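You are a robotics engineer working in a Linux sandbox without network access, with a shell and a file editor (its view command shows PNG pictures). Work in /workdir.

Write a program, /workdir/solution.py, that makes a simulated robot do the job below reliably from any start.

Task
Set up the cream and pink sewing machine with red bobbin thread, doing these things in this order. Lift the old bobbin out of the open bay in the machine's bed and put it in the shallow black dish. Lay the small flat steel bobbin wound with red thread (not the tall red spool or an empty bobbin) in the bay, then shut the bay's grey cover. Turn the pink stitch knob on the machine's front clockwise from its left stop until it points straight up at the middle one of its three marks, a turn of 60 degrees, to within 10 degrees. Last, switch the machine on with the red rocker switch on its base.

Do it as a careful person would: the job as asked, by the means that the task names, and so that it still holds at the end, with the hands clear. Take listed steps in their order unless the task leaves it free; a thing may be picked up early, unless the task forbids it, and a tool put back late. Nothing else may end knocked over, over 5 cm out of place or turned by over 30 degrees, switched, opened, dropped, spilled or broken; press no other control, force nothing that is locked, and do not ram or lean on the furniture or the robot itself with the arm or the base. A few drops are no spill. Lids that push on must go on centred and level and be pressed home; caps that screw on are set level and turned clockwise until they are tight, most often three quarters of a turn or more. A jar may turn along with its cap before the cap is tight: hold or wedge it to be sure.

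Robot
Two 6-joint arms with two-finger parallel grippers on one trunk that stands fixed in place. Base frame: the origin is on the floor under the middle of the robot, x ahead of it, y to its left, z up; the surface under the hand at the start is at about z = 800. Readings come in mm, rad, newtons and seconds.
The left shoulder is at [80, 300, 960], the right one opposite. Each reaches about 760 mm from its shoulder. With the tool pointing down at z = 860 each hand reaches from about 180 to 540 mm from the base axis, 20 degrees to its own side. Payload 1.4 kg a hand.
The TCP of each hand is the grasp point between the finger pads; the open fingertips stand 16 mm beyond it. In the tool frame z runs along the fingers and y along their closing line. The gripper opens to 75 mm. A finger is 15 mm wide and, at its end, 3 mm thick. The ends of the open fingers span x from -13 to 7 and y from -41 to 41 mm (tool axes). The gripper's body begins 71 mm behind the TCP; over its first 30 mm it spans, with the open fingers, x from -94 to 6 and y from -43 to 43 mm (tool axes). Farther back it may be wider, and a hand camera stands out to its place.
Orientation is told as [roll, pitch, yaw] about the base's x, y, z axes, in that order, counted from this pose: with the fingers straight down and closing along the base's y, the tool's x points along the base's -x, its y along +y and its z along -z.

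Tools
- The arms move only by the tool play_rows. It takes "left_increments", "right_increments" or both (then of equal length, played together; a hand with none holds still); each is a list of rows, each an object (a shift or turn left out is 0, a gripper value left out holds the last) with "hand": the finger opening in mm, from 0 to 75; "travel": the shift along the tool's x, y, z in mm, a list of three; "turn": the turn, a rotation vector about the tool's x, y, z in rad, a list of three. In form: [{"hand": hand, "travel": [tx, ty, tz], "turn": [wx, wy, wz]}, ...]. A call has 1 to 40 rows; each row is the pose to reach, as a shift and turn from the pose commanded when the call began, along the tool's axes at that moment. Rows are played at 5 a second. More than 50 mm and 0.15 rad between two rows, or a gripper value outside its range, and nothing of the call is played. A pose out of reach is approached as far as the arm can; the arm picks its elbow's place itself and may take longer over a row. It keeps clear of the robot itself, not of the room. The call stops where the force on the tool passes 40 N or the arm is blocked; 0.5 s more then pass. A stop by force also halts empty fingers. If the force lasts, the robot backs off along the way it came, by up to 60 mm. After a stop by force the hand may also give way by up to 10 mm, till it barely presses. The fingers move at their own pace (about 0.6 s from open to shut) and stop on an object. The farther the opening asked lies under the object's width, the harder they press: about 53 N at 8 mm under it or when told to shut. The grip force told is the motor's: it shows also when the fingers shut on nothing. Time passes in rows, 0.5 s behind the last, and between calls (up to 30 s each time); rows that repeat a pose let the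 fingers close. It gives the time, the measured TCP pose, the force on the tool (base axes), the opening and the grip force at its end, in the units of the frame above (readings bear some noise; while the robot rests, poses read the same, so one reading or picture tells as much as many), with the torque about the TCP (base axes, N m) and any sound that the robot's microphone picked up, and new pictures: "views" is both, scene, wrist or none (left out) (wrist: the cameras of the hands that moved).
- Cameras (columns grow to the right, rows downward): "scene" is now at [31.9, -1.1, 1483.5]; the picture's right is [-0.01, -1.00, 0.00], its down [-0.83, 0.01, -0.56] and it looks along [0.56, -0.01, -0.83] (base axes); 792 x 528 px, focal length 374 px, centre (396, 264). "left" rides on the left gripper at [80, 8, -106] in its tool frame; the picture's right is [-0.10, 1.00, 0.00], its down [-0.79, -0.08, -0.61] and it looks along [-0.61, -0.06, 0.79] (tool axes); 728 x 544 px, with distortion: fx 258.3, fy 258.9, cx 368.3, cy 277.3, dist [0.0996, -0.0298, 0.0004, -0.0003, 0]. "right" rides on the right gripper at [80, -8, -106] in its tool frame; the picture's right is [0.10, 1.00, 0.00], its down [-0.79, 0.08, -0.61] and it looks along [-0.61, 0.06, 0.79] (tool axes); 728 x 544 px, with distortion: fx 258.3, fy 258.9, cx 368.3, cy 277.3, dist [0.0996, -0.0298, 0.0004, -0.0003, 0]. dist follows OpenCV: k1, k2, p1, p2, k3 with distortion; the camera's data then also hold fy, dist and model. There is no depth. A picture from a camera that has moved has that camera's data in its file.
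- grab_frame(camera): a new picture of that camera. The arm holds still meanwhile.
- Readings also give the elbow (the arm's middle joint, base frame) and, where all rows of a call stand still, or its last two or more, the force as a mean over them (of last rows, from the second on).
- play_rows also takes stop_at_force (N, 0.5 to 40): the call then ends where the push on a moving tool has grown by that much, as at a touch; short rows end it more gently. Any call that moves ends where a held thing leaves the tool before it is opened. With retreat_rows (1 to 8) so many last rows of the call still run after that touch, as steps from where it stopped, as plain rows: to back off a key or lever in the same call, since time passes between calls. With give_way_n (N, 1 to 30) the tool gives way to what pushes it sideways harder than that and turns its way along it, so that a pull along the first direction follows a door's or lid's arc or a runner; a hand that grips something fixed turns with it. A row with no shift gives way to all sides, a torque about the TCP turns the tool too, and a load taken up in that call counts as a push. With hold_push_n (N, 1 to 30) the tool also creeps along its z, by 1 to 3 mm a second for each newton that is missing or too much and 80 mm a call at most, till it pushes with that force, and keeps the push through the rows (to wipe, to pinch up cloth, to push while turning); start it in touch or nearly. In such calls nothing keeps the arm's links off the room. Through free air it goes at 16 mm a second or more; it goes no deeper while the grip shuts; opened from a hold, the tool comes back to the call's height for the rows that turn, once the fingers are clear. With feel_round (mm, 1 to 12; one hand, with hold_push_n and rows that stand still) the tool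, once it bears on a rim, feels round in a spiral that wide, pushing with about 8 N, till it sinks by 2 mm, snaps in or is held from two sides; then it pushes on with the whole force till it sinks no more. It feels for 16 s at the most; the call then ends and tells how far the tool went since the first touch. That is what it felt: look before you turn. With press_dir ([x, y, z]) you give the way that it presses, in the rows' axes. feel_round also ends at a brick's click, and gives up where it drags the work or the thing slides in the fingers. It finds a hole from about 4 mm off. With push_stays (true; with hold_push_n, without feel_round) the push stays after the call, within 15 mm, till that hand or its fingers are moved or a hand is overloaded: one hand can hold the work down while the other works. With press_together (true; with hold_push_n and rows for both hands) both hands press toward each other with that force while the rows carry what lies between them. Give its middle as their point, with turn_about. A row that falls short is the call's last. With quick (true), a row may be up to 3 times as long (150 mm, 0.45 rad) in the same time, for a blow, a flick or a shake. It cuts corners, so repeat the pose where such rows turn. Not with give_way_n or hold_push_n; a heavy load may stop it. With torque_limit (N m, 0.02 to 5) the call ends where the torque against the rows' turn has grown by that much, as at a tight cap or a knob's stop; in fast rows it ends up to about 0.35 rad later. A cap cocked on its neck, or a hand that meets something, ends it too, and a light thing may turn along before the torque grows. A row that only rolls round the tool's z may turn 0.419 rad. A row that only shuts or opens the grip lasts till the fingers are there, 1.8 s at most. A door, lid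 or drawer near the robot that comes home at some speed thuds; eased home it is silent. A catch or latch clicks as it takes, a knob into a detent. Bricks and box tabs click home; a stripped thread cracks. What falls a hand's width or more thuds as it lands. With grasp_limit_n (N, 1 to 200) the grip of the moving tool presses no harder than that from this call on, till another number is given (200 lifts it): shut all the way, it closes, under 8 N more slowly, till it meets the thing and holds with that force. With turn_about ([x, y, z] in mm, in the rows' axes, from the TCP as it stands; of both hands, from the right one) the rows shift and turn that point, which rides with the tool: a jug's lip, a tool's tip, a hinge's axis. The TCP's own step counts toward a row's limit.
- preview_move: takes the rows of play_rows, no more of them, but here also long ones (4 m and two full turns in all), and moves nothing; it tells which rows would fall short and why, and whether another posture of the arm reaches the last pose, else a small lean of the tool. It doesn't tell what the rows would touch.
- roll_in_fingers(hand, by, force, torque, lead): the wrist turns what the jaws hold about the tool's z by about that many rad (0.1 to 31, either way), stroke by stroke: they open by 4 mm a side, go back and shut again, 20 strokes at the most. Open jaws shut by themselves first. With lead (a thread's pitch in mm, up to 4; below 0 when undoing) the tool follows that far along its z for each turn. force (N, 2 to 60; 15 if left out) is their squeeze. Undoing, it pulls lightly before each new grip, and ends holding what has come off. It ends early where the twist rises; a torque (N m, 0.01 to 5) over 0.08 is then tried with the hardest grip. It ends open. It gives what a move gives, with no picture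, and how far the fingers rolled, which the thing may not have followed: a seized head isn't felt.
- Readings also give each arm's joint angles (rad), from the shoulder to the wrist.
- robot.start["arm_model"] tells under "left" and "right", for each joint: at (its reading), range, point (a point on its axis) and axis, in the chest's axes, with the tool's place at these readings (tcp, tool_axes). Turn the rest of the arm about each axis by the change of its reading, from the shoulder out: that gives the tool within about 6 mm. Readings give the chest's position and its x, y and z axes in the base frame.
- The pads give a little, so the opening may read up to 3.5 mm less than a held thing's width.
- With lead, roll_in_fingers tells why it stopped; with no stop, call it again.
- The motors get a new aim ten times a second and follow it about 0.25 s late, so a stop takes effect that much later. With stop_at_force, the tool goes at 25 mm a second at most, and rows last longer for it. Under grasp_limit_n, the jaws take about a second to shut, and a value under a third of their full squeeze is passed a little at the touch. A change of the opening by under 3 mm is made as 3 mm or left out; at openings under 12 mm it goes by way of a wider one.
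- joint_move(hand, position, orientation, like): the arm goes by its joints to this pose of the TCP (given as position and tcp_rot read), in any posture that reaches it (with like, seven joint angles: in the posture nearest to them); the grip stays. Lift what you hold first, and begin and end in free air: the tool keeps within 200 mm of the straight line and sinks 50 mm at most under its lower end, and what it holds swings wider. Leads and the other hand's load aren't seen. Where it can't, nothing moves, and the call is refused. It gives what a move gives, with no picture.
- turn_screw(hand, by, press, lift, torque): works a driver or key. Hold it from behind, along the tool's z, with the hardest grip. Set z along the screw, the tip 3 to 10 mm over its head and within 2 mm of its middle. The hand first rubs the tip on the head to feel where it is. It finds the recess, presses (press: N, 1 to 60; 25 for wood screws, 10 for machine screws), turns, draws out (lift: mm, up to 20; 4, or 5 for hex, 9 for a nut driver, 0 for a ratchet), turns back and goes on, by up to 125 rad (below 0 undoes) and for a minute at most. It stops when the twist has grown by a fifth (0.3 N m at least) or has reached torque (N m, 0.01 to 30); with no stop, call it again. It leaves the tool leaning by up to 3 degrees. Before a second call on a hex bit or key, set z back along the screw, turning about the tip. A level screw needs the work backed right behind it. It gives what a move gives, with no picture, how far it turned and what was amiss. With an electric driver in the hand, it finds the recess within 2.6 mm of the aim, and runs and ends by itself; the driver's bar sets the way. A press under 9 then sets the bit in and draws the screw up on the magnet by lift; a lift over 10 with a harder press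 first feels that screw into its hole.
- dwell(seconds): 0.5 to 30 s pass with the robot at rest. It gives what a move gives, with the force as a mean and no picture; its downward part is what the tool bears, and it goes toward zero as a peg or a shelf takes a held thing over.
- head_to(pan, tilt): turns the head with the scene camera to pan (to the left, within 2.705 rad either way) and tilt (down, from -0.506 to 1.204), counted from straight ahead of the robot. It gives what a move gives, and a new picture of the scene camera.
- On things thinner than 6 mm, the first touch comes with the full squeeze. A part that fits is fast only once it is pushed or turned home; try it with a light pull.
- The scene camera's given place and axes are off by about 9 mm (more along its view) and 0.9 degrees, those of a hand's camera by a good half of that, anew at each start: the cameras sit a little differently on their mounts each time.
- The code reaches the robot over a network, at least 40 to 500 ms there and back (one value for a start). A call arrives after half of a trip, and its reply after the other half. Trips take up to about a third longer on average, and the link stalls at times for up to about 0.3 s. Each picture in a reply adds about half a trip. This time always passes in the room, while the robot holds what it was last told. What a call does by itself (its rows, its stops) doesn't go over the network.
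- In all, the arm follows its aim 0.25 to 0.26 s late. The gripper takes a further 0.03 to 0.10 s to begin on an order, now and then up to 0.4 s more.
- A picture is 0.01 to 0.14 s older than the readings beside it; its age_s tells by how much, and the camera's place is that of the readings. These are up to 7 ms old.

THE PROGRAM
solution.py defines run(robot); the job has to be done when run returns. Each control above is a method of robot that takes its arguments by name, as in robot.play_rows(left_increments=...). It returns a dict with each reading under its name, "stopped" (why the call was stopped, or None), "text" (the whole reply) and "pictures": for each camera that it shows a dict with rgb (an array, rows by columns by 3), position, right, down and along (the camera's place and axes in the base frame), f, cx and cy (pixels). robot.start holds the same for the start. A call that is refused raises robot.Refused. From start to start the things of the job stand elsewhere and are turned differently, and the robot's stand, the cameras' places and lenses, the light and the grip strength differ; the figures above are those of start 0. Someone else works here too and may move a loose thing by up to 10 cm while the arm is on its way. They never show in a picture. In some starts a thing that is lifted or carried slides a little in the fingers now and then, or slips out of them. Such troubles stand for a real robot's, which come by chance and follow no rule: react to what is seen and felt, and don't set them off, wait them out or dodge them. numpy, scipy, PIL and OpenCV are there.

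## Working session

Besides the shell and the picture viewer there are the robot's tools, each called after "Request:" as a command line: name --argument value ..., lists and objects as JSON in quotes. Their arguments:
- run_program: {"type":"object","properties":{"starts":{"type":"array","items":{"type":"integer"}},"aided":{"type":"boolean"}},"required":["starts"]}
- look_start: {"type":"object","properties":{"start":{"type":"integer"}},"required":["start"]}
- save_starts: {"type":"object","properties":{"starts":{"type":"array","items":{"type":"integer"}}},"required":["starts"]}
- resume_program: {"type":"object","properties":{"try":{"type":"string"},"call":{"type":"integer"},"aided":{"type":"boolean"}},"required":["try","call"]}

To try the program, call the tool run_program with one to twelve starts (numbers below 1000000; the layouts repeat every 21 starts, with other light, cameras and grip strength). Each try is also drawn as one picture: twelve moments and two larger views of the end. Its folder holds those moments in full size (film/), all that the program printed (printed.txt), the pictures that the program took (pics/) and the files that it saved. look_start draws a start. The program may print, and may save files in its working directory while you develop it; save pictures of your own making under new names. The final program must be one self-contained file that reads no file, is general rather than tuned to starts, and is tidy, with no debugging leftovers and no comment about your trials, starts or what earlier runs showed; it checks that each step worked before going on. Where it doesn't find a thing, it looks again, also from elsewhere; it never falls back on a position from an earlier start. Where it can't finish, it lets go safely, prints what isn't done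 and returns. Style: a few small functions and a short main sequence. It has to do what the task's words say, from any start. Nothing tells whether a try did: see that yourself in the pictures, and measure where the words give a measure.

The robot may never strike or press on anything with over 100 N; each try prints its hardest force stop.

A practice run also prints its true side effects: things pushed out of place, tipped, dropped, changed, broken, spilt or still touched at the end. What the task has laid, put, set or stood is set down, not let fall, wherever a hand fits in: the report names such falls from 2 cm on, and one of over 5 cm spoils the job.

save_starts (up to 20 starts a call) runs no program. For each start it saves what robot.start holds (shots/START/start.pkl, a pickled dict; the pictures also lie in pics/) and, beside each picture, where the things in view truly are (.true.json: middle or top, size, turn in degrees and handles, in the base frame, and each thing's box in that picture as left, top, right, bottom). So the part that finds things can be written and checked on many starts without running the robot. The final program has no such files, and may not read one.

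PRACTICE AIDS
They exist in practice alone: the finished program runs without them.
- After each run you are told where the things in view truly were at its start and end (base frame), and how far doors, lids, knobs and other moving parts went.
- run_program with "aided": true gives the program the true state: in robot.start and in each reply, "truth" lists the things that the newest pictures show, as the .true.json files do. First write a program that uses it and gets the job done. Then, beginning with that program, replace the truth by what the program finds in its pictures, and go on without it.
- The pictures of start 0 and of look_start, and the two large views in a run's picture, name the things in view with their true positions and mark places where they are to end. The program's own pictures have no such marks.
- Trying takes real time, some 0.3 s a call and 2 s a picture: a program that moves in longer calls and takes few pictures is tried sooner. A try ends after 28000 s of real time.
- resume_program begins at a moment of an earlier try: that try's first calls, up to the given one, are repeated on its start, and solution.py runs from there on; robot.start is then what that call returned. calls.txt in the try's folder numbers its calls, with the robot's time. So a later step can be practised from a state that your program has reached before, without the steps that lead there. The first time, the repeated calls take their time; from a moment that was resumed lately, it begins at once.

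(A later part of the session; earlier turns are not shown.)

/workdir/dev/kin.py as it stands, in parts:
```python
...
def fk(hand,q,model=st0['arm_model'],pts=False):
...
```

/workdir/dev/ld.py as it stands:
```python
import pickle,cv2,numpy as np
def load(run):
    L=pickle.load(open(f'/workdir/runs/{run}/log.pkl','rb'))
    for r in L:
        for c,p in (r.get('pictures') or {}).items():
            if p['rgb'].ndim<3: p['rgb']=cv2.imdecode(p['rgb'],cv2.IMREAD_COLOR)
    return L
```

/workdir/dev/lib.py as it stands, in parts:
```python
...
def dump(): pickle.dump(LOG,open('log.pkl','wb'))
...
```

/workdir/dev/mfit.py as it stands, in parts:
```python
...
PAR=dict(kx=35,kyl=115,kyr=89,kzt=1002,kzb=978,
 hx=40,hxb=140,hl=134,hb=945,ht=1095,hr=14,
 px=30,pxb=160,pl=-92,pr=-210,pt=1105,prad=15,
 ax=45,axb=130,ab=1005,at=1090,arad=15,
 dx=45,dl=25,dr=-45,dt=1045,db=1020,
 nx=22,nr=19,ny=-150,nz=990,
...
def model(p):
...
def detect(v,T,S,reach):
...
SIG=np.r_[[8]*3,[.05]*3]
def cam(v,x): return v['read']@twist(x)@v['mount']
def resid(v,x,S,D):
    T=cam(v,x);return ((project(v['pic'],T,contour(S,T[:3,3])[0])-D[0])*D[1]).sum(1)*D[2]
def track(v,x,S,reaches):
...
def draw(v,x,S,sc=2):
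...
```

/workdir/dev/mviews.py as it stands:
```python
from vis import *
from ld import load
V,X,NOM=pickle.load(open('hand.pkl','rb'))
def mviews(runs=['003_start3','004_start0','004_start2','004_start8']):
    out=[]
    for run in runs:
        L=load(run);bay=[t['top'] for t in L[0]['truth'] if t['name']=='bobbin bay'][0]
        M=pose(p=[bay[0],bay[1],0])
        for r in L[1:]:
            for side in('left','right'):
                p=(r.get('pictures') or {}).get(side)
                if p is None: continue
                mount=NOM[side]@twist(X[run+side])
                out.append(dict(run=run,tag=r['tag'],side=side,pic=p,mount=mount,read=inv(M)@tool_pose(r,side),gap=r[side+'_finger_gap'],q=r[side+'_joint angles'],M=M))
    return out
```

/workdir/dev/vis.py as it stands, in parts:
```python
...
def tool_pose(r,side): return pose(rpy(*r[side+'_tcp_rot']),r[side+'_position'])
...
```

View /workdir/dev/a.png

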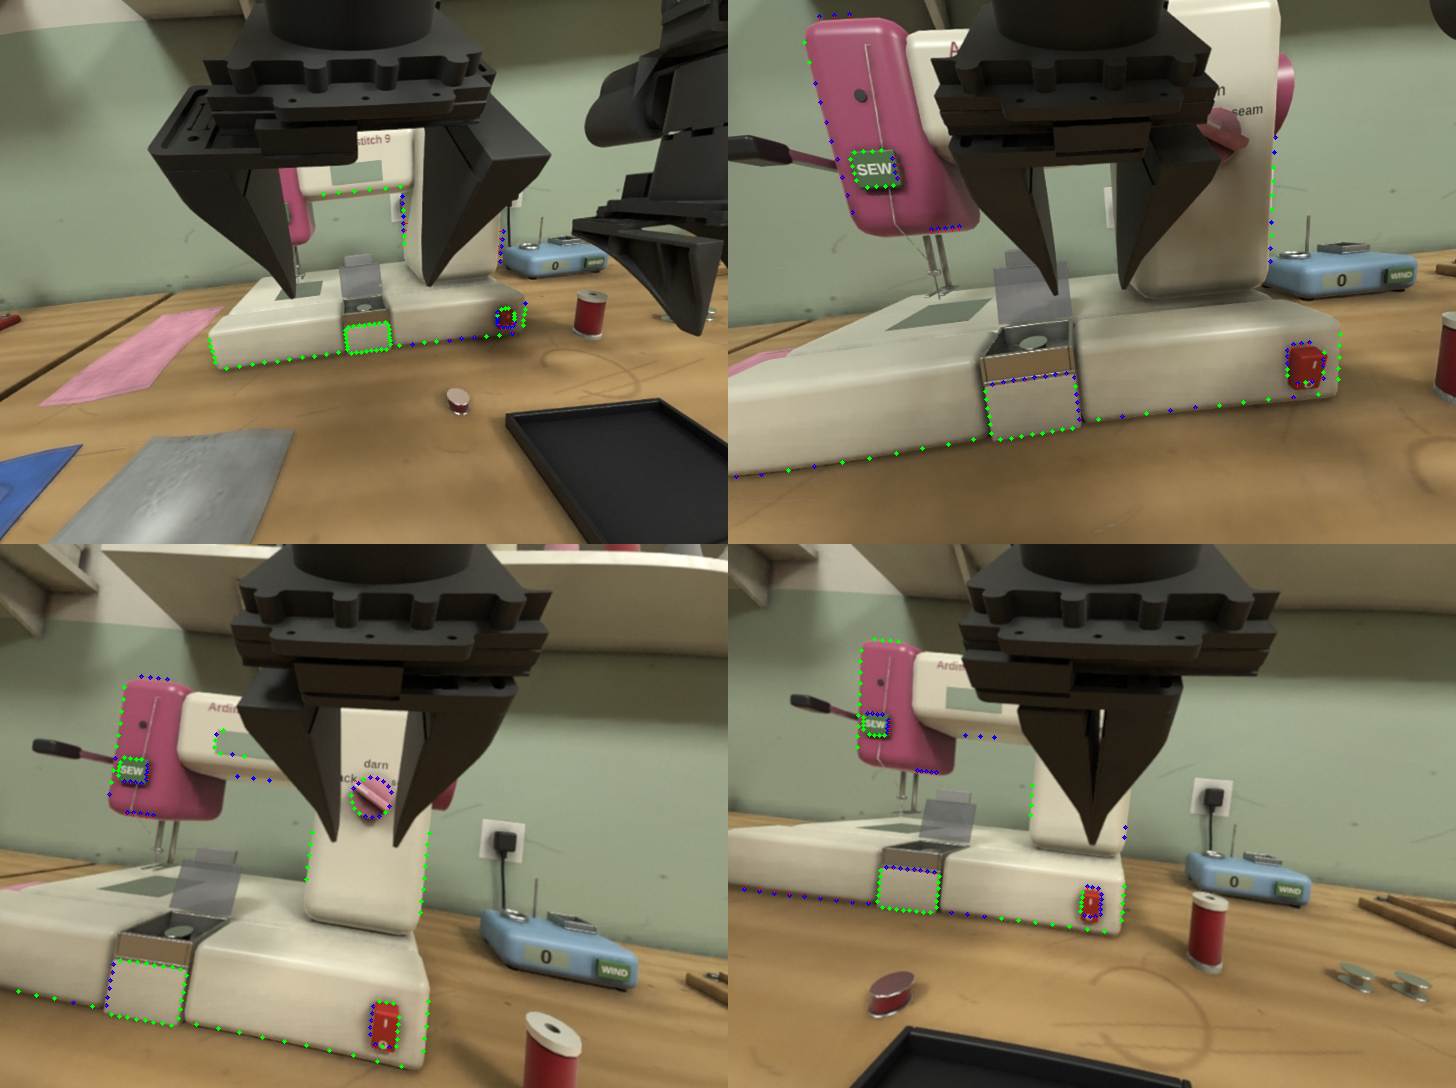

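```bash
cd /workdir/dev; cat > ba.py <<'E'
from mfit import *
vs=[v for v in mviews() if v['tag'] not in('side','side2')]
XS=pickle.load(open('xs.pkl','rb'));rng=np.random.default_rng(0)
names=list(PAR);p0=np.array([PAR[k] for k in names],float);p=p0.copy();ix={k:i for i,k in enumerate(names)}
M=lambda p:model(dict(zip(names,p)))[0]
cons=[({'ny':1},-150),({'nz':1},990),({'kyl':.5,'kyr':.5},102),({'kzt':.5,'kzb':.5},990),({'kx':1},35),({'sl':.5,'sr':.5},-180),({'cb':1},800),({'bx':1},-25),({'px':1},30),({'bb':1},800)]
for it,reach in enumerate([6,6,4,4,3,3,3,2,2]):
    S=M(p)
    if it in(2,4):
        for i,v in enumerate(vs):
            sib=[XS[j] for j,w in enumerate(vs) if w['run']==v['run'] and w['side']==v['side']]
            XS[i]=max((track(v,x,S,[12,8,6,4,4]) for x in sib),key=lambda a:a[1])[0]
    Sd=[M(p+np.eye(len(p))[j]*.01) for j in range(len(p))]
    H=np.eye(len(p))/6**2;g=(p-p0)/6**2;keep=[];R=[]
    for c,val in cons:
        a=np.zeros(len(p))
        for k,w in c.items():a[ix[k]]=w
        H+=np.outer(a,a)*100;g+=a*(a@p-val)*100
    for i,v in enumerate(vs):
        x,sc,n=track(v,XS[i],S,[reach,reach]);XS[i]=x
        D=detect(v,cam(v,x),S,reach);r0=resid(v,x,S,D);R.append(np.where(D[2],r0,np.nan))
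        if sc<.55*n: continue
        Jx=np.stack([(resid(v,x+np.eye(6)[j]*SIG[j]*.01,S,D)-r0)*100 for j in range(6)],1)
        Jp=np.stack([(resid(v,x,s,D)-r0)*100 for s in Sd],1)
        w=1/(1+(r0/(reach/3))**2)/.25
        A=np.linalg.inv(Jx.T@(Jx*w[:,None])+np.eye(6)*.1);B=Jp.T@(Jx*w[:,None])
        H+=Jp.T@(Jp*w[:,None])-B@A@B.T;g+=Jp.T@(w*r0)-B@A@(Jx.T@(w*r0))
    p=p-np.linalg.solve(H,g);R=np.array(R);print(it,np.nanmedian(np.abs(R)))
print({k:round(float(a),1) for k,a in zip(names,p)})
N=model(PAR)[1]
print(' '.join(f'{n}:{np.nanmedian(R[:,N==n]):.2f}/{np.nanmedian(np.abs(R[:,N==n])):.2f}/{np.nanmean(np.abs(R[:,N==n][~np.isnan(R[:,N==n])])>1):.2f}' for n in dict.fromkeys(N)))
pickle.dump((dict(zip(names,p)),XS),open('ba.pkl','wb'))
S=M(p)
for v,x in zip(vs,XS):
    x,sc,n=track(v,x,S,[3,2]);print(v['run'][4:],v['tag'],deg(x).round(1),round(sc),n,end=' | ' if v['tag']!='s2' else '\n')
i=[k for k,v in enumerate(vs) if v['run']=='004_start8' and v['tag'] in('g','k0','k2','s2')]
ims=[draw(vs[k],XS[k],S,1) for k in i];cv2.imwrite('a.png',np.vstack([np.hstack(ims[:2]),np.hstack(ims[2:])]))
E
time python3 ba.py
```

```text
0 0.7792579494432572
1 0.32540961968900683
2 0.2406370676395991
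3 0.20742586864642779
4 0.18840573717536208
5 0.18196077611619443
6 0.18071731926061863
7 0.169765952698315
8 0.168107354091727
{'kx': 35.1, 'kyl': 116.9, 'kyr': 87.5, 'kzt': 1002.2, 'kzb': 976.9, 'hx': 38.8, 'hxb': 147.6, 'hl': 140.5, 'hb': 939.4, 'ht': 1095.2, 'hr': 21.6, 'px': 30.0, 'pxb': 160.4, 'pl': -90.5, 'pr': -210.8, 'pt': 1100.9, 'prad': 21.2, 'ax': 41.0, 'axb': 105.2, 'ab': 1009.5, 'at': 1090.9, 'arad': 28.3, 'dx': 45.4, 'dl': 25.4, 'dr': -45.0, 'dt': 1044.7, 'db': 1018.6, 'nx': 21.8, 'nr': 19.7, 'ny': -150.6, 'nz': 989.6, 'sx': -32.8, 'sl': -172.2, 'sr': -188.6, 'st': 841.8, 'sb': 813.3, 'sxt': -33.0, 'sxb': -28.3, 'bx': -25.3, 'bl': 200.8, 'br': -210.7, 'bb': 801.1, 'brad': 9.1, 'cx': -24.0, 'cw': 29.7, 'cb': 799.7, 'ct': 838.5, 'wr': 35.0, 'wz': 1030.0, 'wy': -235.0, 'wx': 95.0}
keyL:-0.05/0.16/0.03 keyR:0.08/0.19/0.06 keyT:0.07/0.12/0.02 keyB:-0.23/0.44/0.01 headL:0.03/0.12/0.03 headB:0.03/0.11/0.01 headT:-0.03/0.06/0.00 pilL:0.02/0.12/0.06 pilR:-0.01/0.15/0.07 pilT:0.06/0.44/0.08 armB:0.00/0.57/0.37 armT:-0.01/0.18/0.04 dispL:0.00/0.08/0.00 dispR:-0.01/0.09/0.00 dispT:0.04/0.15/0.00 dispB:0.02/0.11/0.00 knob:0.01/0.24/0.08 swL:0.13/0.44/0.21 swR:-0.05/0.64/0.43 swT:0.01/0.10/0.01 swB:0.00/0.29/0.04 baseB:0.06/0.25/0.08 baseL:-0.00/0.09/0.00 baseR:0.04/0.13/0.02 blockB:-0.01/0.10/0.00 blockT:-0.03/0.30/0.02 blockL:0.00/0.10/0.00 blockR:0.08/0.19/0.02
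start3 a [6.9 3.3 2.5 0.  1.9 2.3] 100 119 | start3 b [ 4.4  7.5  5.4 -1.   1.5  3.5] 92 108 | start3 c [ 6.4  4.3  4.9 -0.9  1.5  3.5] 91 107 | start3 d [ 6.9  4.3  5.  -0.7  1.6  3.5] 90 108 | start3 k1 [ 9.2 -4.9  3.2 -0.3  0.7 -2.1] 90 100 | start3 k2 [ 9.1 -3.4  2.2 -0.4  0.8 -1.9] 75 90 | start3 s1 [ 7.4 -4.8  3.1  0.   1.1 -1.6] 106 119 | start3 s2 [ 7.4 -4.3  3.  -0.   1.1 -1.3] 72 91
start0 a [ 1.2 -0.4 -8.8  1.4 -2.9 -2.3] 109 129 | start0 b [ 4.2 -4.9 -5.5  2.  -2.  -2.9] 82 97 | start0 c [ 1.6 -4.1 -7.6  2.1 -1.5 -2.6] 114 133 | start0 d [ 1.3 -3.5 -7.4  2.  -1.7 -2.6] 71 92 | start0 e [  6.  -11.9   4.9   0.4   1.6  -4.4] 27 106 | start0 f [ 4.8 -0.9 -5.5  1.7 -1.4 -2.2] 89 103 | start0 g [ 0.6  0.1 -5.1  2.1 -1.9 -2.5] 85 103 | start0 h [ 1.4 -2.6 -7.6  2.1 -1.8 -2.6] 72 91 | start0 i [ 2.6 -2.5 -7.6  2.2 -1.  -3. ] 63 78 | start0 k0 [ 1.1 -0.2 -5.4  1.4 -2.  -0.6] 132 147 | start0 k1 [-1.  -1.6 -8.3  1.7 -1.5 -0.3] 88 101 | start0 k2 [-1.  -0.3 -8.   1.1 -0.7 -0.5] 67 82 | start0 k3 [ 0.6  1.2 -6.8  0.5 -2.1 -0.6] 51 67 | start0 s1 [ 1.  -1.3 -4.1  1.3 -2.1 -0.6] 108 115 | start0 s2 [ 2.1  1.6 -4.7  1.1 -2.1 -0.7] 92 103
start2 a [ 5.   4.6 -0.2 -1.9  1.2 -0.6] 87 105 | start2 b [ 2.9  6.   4.3 -2.7 -2.   0.5] 78 92 | start2 c [ 3.9  3.1  1.7 -2.3 -0.7  0.8] 113 130 | start2 d [ 3.9  2.6  1.3 -2.4 -0.3  0.8] 68 84 | start2 e [ 3.6  4.8  3.4 -2.5 -0.7  0.7] 92 113 | start2 f [ 4.9  2.7  1.8 -2.2  0.1  0.7] 79 90 | start2 g [ 3.5  4.5  2.7 -2.5 -0.1  0.5] 93 113 | start2 h [ 2.8  4.9  1.9 -2.1  0.2  0.8] 57 80 | start2 i [ 2.9  7.4  3.7 -2.3 -0.7  0.6] 79 102 | start2 k0 [ 3.7 -2.8 -2.6 -0.3 -0.7 -3.2] 123 136 | start2 k1 [ 2.  -2.9 -3.5 -0.4 -1.  -3.6] 88 98 | start2 k2 [ 1.1 -1.4 -2.2 -0.8 -1.4 -3.7] 58 73 | start2 k3 [ 2.4 -2.2 -3.3 -0.9 -0.5 -3.7] 57 68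 | start2 s1 [ 3.4 -3.2 -1.7 -0.4 -0.7 -3.1] 105 110 | start2 s2 [ 3.8 -1.6 -1.9 -0.7 -0.8 -3.2] 84 95
start8 a [ -1.   -0.5 -11.9   0.7  -4.1  -1.5] 123 135 | start8 b [  0.2  -3.4 -10.6   1.4  -3.9  -1.7] 85 101 | start8 c [ -2.2  -5.1 -12.7   1.2  -3.4  -1.6] 120 135 | start8 d [ -2.   -4.8 -12.4   1.1  -3.4  -1.5] 81 97 | start8 e [ -1.9  -4.9 -11.8   1.   -3.3  -1.8] 100 120 | start8 f [ -2.1  -3.  -11.2   0.8  -3.6  -1.2] 83 107 | start8 g [ -2.4  -3.1 -11.7   0.9  -3.4  -1.5] 98 120 | start8 h [ -1.5  -4.4 -11.2   1.2  -3.8  -1.5] 69 87 | start8 i [  0.9  -8.5 -12.6   1.8  -3.   -2.5] 96 108 | start8 k0 [ -3.5  11.  -17.4  -1.5  -5.   -0.7] 126 139 | start8 k1 [  0.6   0.6 -21.6   0.7  -3.7   0.1] 35 101 | start8 k2 [  1.9   2.7 -22.8   2.1  -3.7  -0. ] 34 87 | start8 k3 [-12.5  10.6 -22.2  -1.7  -4.6  -0.6] 57 68 | start8 s1 [ -2.5  11.8 -16.3  -1.8  -5.   -0.8] 126 137 | start8 s2 [ -2.2  11.3 -15.9  -2.1  -5.1  -1.2] 92 106
real	0m17.379s
user	0m17.322s
sys	0m0.228s
```

View /workdir/dev/a.png

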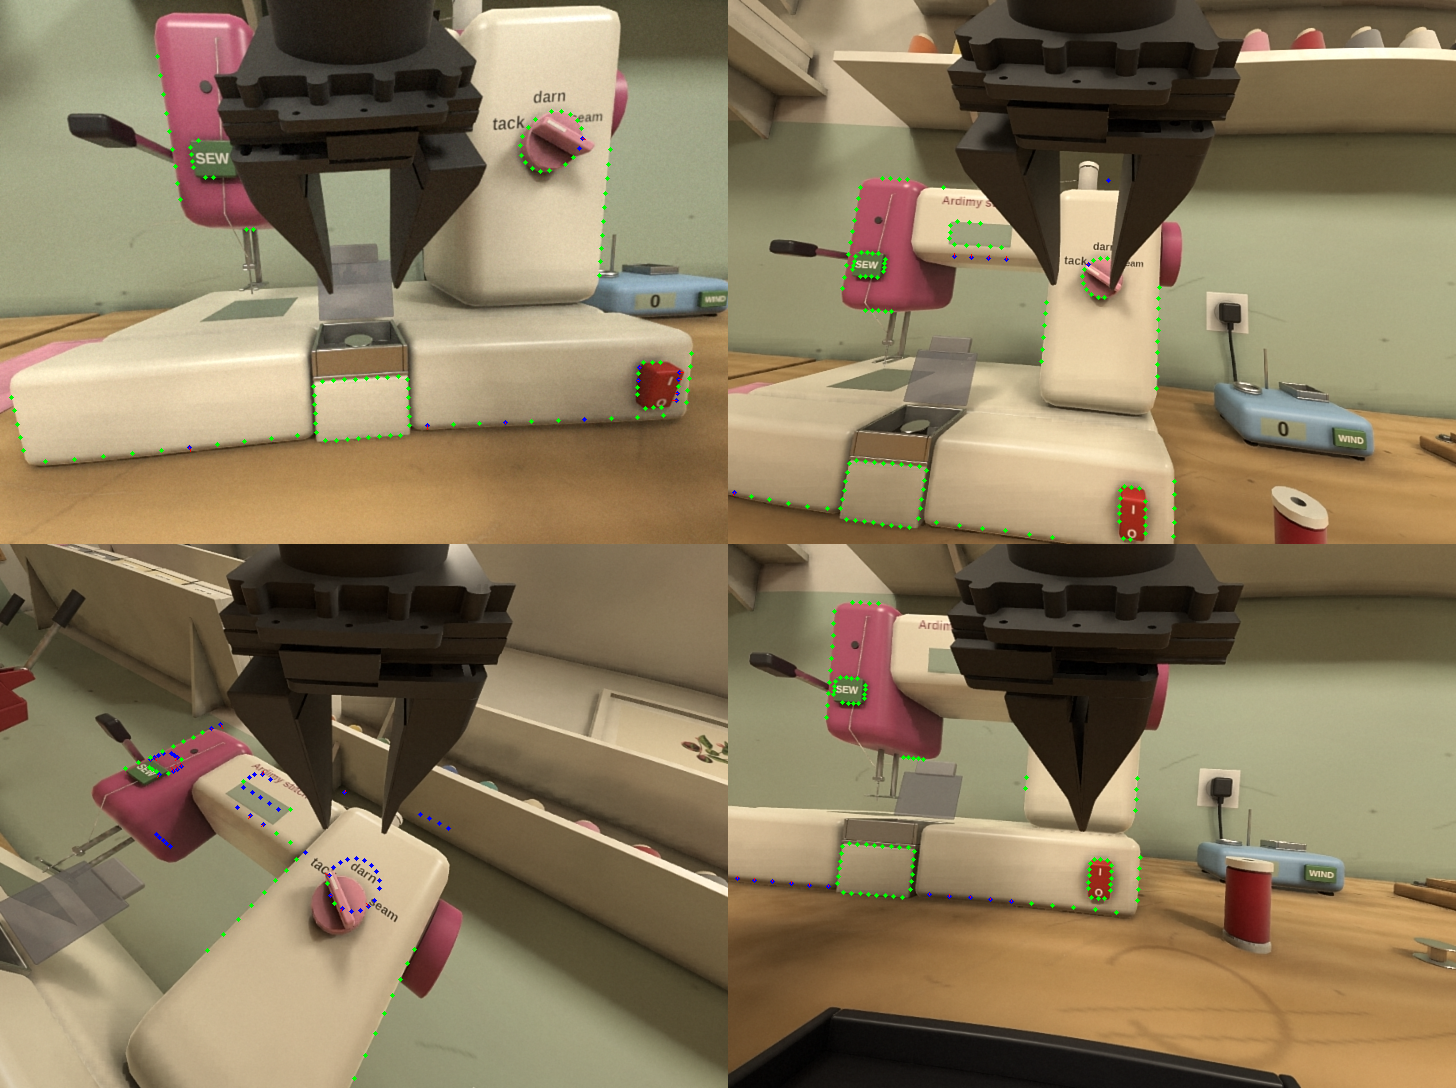

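```bash
cd /workdir/dev; cat > t2.py <<'E'
from mfit import *
import kin
vs=[v for v in mviews() if v['tag'] not in('side','side2')]
PAR2,XS=pickle.load(open('ba.pkl','rb'));S=model(PAR2)[0]
idx=[0,1,3,4,5,6]
for run in ['003_start3','004_start0','004_start2','004_start8']:
  for side in('left','right'):
    A=[];b=[];tags=[]
    for v,x in zip(vs,XS):
        if v['run']!=run or v['side']!=side: continue
        x,sc,n=track(v,x,S,[3,2])
        if sc<.65*n: continue
        p,R,P,Ax=kin.fk(side,v['q'],pts=True)
        J=np.array([np.r_[np.cross(Ax[i],p-P[i]),Ax[i]*100] for i in idx]).T
        Rr=v['read'][:3,:3];A.append(J);b.append(np.r_[Rr@x[:3],Rr@x[3:]*100]);tags.append(v['tag'])
        if v['tag']=='g': print('   fk-read',p-(v['M']@v['read'])[:3,3])
    A=np.vstack(A);b=np.concatenate(b);dq=np.linalg.lstsq(A,b,rcond=None)[0]
    r=(b-A@dq).reshape(-1,6);r[:,3:]*=.573
    print(run,side,np.degrees(dq),'rms',np.sqrt((r**2).mean(0)))
    if run=='004_start8' or run=='004_start0' and side=='left':
        for t,a in zip(tags,r):print('    ',t,a.round(1))
E
python3 t2.py
```

```text
003_start3 left [-0.31  1.   -0.39  1.16 -0.26 -2.73] rms [0.95 1.5  0.6  0.3  0.11 0.14]
003_start3 right [-0.76  0.81  0.23  0.28 -0.99 -1.23] rms [0.71 1.04 0.81 0.1  0.33 0.13]
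   fk-read [-0.2  -0.2  -0.28]
004_start0 left [ 0.15 -1.68  1.89 -0.93 -0.82  2.27] rms [1.82 2.69 3.56 0.81 1.54 0.44]
     a [-1.8  3.7  8.3 -0.4 -2.3 -0.2]
     b [-1.3 -2.9 -0.5 -1.  -1.9 -0.1]
     c [-1.5 -1.   0.3 -0.9 -1.3 -0.5]
     d [-1.9  0.2 -0.7 -0.8 -1.5 -0.5]
     f [-3.2  3.1 -4.2 -0.3 -1.  -0.5]
     g [-0.8  4.7 -3.1 -0.9 -1.6 -0.6]
     h [-1.4  0.5 -0.4 -0.8 -1.5 -0.6]
     i [-1.6 -1.8  2.1 -1.1 -0.9 -0.4]
004_start0 right [ 1.07 -0.83  1.69 -1.57  2.49 -0.55] rms [0.78 0.81 1.01 0.31 0.78 0.37]
   fk-read [0.45 0.17 0.52]
004_start2 left [0.48 0.54 0.07 0.76 2.39 0.41] rms [1.06 1.22 1.03 0.27 0.42 0.21]
004_start2 right [ 0.1  -0.47  0.98 -0.55 -0.43 -3.43] rms [0.78 0.73 0.78 0.26 0.84 0.39]
   fk-read [-0.23 -0.38 -0.69]
004_start8 left [ 0.77 -3.19  2.87 -2.16  0.31  1.61] rms [1.76 2.94 3.7  0.3  1.18 0.2 ]
     a [-2.5  3.1  8.3 -0.3 -1.6  0. ]
     b [-0.6 -0.4  4.1 -0.5 -1.5 -0.1]
     c [-0.7 -0.7  1.8 -0.3 -1.  -0.3]
     d [-1.2  0.3 -0.8 -0.2 -1.  -0.3]
     e [-1.2  0.6 -3.2 -0.2 -0.9  0. ]
     f [-1.1  3.1 -2.6 -0.2 -1.1 -0.3]
     g [-1.4  3.1 -3.6 -0.2 -1.  -0.1]
     h [-1.4  0.5 -1.9 -0.4 -1.3 -0.3]
     i [-3.6 -6.9 -0.8 -0.3 -1.  -0. ]
004_start8 right [ 2.6  -3.09  4.9  -6.19  2.84 -2.21] rms [1.17 1.46 1.27 0.9  0.94 0.34]
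     k0 [-1.4 -1.4  0.2  0.3 -0.5 -0.3]
     k3 [ 1.6 -0.5 -0.9 -1.4 -1.7 -0.5]
     s1 [-0.8  2.4  1.8  0.6 -0.4 -0.3]
     s2 [-0.7 -0.7 -1.6  0.8 -0.4  0.2]
```

```bash
cd /workdir/dev; cat > t3.py <<'E'
from vis import *
from ld import load
import kin
idx=[0,1,3,4,5,6]
for run in ['004_start0','004_start2']:
    L=load(run);am=L[0]['arm_model'];last={s:np.array(L[0][s+'_joint angles']) for s in('left','right')}
    for r in L[2:]:
        s=r['side'];q=np.array(r[s+'_joint angles'])
        p,R,P,Ax=kin.fk(s,q,model=am,pts=True)
        J=np.array([np.r_[np.cross(Ax[i],p-P[i]),Ax[i]] for i in idx]).T
        T=tool_pose(r,s);e=np.r_[r['cp']-T[:3,3],Ro.from_matrix(r['cR']@T[:3,:3].T).as_rotvec()]
        if s=='left' or r['tag'][0] in 'k': print(s[0],r['tag'].ljust(4),'lag mrad',(np.linalg.solve(J,e)*1e3).round(0),'moved',(q-last[s])[idx].round(2),'q3',q[3], 'fk',(p-T[:3,3]).round(1))
        last[s]=q
E
python3 t3.py
```

```text
l a    lag mrad [ 7. -2.  6. -8.  9.  5.] moved [ 0.19 -0.87  0.72 -0.59  0.12  0.14] q3 2.344 fk [ 0.3 -0.2  0.2]
l b    lag mrad [ 1. 11. -6.  0.  1.  2.] moved [ 0.5   0.8  -0.92  0.34  0.25  0.45] q3 1.419 fk [-0.1 -0.2  0.4]
l c    lag mrad [ -0.  11. -11.  -4.   4.  -5.] moved [-0.1   0.21 -0.18 -0.17  0.   -0.12] q3 1.239 fk [0.1 0.1 0.2]
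l d    lag mrad [ -1.  14. -11.   1.  -4.  -8.] moved [-0.04  0.16 -0.19  0.01 -0.02 -0.04] q3 1.049 fk [ 0.4 -0.1  0.6]
l e    lag mrad [  5. -35.  61. -44.   9.   6.] moved [ 0.05  0.37 -0.58  0.26  0.02  0.04] q3 0.464 fk [-0.1 -0.1  0.2]
l f    lag mrad [ -1. -21. -17. -13.  -5.  -8.] moved [-0.16 -0.36  0.73 -0.38 -0.09 -0.13] q3 1.192 fk [0.3 0.4 0.8]
l g    lag mrad [  3.  12. -11.   4.   6.   2.] moved [ 0.06  0.2  -0.37  0.13  0.03  0.05] q3 0.819 fk [-0.2 -0.2 -0.3]
l h    lag mrad [  6. -13.  12.  -2.  10.   5.] moved [ 0.08 -0.31  0.55 -0.21  0.05  0.07] q3 1.372 fk [ 0.1 -0.   0.1]
l h    lag mrad [  1.  11.  22. -12.  -3.  -5.] moved [-0.03  0.    0.18 -0.22 -0.01 -0.02] q3 1.548 fk [0.2 0.3 0. ]
l i    lag mrad [  4. -14.  16.  -1.  10.   2.] moved [ 0.25 -0.44  0.57 -0.06  0.16  0.19] q3 2.117 fk [-0.  -0.2  0.6]
l away lag mrad [ -3.  -5. -10.   8.  -6.  -6.] moved [-0.7  -0.63  0.29  0.23 -0.45 -0.55] q3 2.407 fk [-0.   0.1  0.2]
r k0   lag mrad [ 3. 11. -7. -1.  4. -5.] moved [ 0.09  0.72 -0.74 -0.14  0.12  0.03] q3 1.644 fk [-0.  -0.8  0.1]
r k1   lag mrad [ 3.  3. 11. -3.  4. -3.] moved [ 0.07 -0.01  0.52 -1.18  0.16 -0.28] q3 2.162 fk [-0.2  0.1  0.1]
r k2   lag mrad [ -7.  11.  -5.   3. -11.  -5.] moved [-0.01  0.17 -0.24  0.07 -0.   -0.52] q3 1.925 fk [ 0.1 -0.9 -0.5]
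r k3   lag mrad [ -6. -15.  10. -10.  -9.  10.] moved [-0.09 -0.03  0.08 -0.03 -0.1   1.03] q3 2.007 fk [-0.1  0.6  0.3]
l a    lag mrad [-1. -5.  0. -4.  2. -2.] moved [ 0.19 -0.86  0.72 -0.57  0.11  0.15] q3 2.351 fk [-0.3  0.2 -0.4]
l b    lag mrad [ 6.  5.  0. -1.  9.  5.] moved [ 0.76  0.7  -0.82  0.44  0.36  0.71] q3 1.534 fk [0.  0.3 0. ]
l c    lag mrad [ 0. 11. -4. -2. 10. -1.] moved [-0.13  0.14 -0.06 -0.24  0.02 -0.18] q3 1.471 fk [ 0.  -0.5 -0.1]
l d    lag mrad [ -2.  16. -13.  -9.  -1.  -1.] moved [-0.06  0.11 -0.09 -0.05 -0.02 -0.06] q3 1.386 fk [-0.1  0.3 -0.1]
l e    lag mrad [ 5. 17. -7.  3. 15.  3.] moved [ 0.04  0.24 -0.33  0.09  0.01  0.04] q3 1.056 fk [0.3 0.  0.2]
l f    lag mrad [  1. -12.   7.  -8.  -1.  -5.] moved [-0.16 -0.27  0.49 -0.26 -0.07 -0.14] q3 1.545 fk [ 0.4  0.6 -0. ]
l g    lag mrad [  4.  21. -23.  10.   9.   4.] moved [ 0.06  0.17 -0.25  0.07  0.02  0.04] q3 1.299 fk [0.4 0.2 0.6]
l h    lag mrad [  9. -14.  12. -10.  12.   9.] moved [ 0.12 -0.19  0.3  -0.04  0.06  0.11] q3 1.6 fk [0.6 0.5 0.2]
l h    lag mrad [-4. 15.  8. -7. -5. -6.] moved [-0.02  0.    0.2  -0.24 -0.   -0.02] q3 1.798 fk [-0.1  0.2 -0.3]
l i    lag mrad [ -1. -21.  20. -18.   5. -13.] moved [ 0.01 -0.28  0.32 -0.04  0.03 -0.  ] q3 2.114 fk [0.  0.5 0. ]
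l away lag mrad [-8.  2. -8.  5. -7. -8.] moved [-0.7  -0.65  0.29  0.22 -0.46 -0.56] q3 2.405 fk [-0.3 -0.  -0.1]
r k0   lag mrad [ 5.  7. -5. -9.  6.  1.] moved [ 0.1   0.31 -0.24 -0.23  0.12  0.03] q3 2.142 fk [-0.3  0.  -0.4]
r k1   lag mrad [ 5.  9.  6. -7.  7. -8.] moved [ 0.09  0.04  0.49 -1.21  0.18 -0.27] q3 2.632 fk [0.1 0.1 0.2]
r k2   lag mrad [-1.  8. -9. -3. -0. -5.] moved [-0.02  0.2  -0.19  0.   -0.02 -0.52] q3 2.438 fk [0.3 0.2 0.1]
r k3   lag mrad [ -0.  -6.   6. -10.   1.   5.] moved [-0.13 -0.05  0.07 -0.01 -0.13  1.04] q3 2.506 fk [ 0.3 -0.3 -0.3]
```

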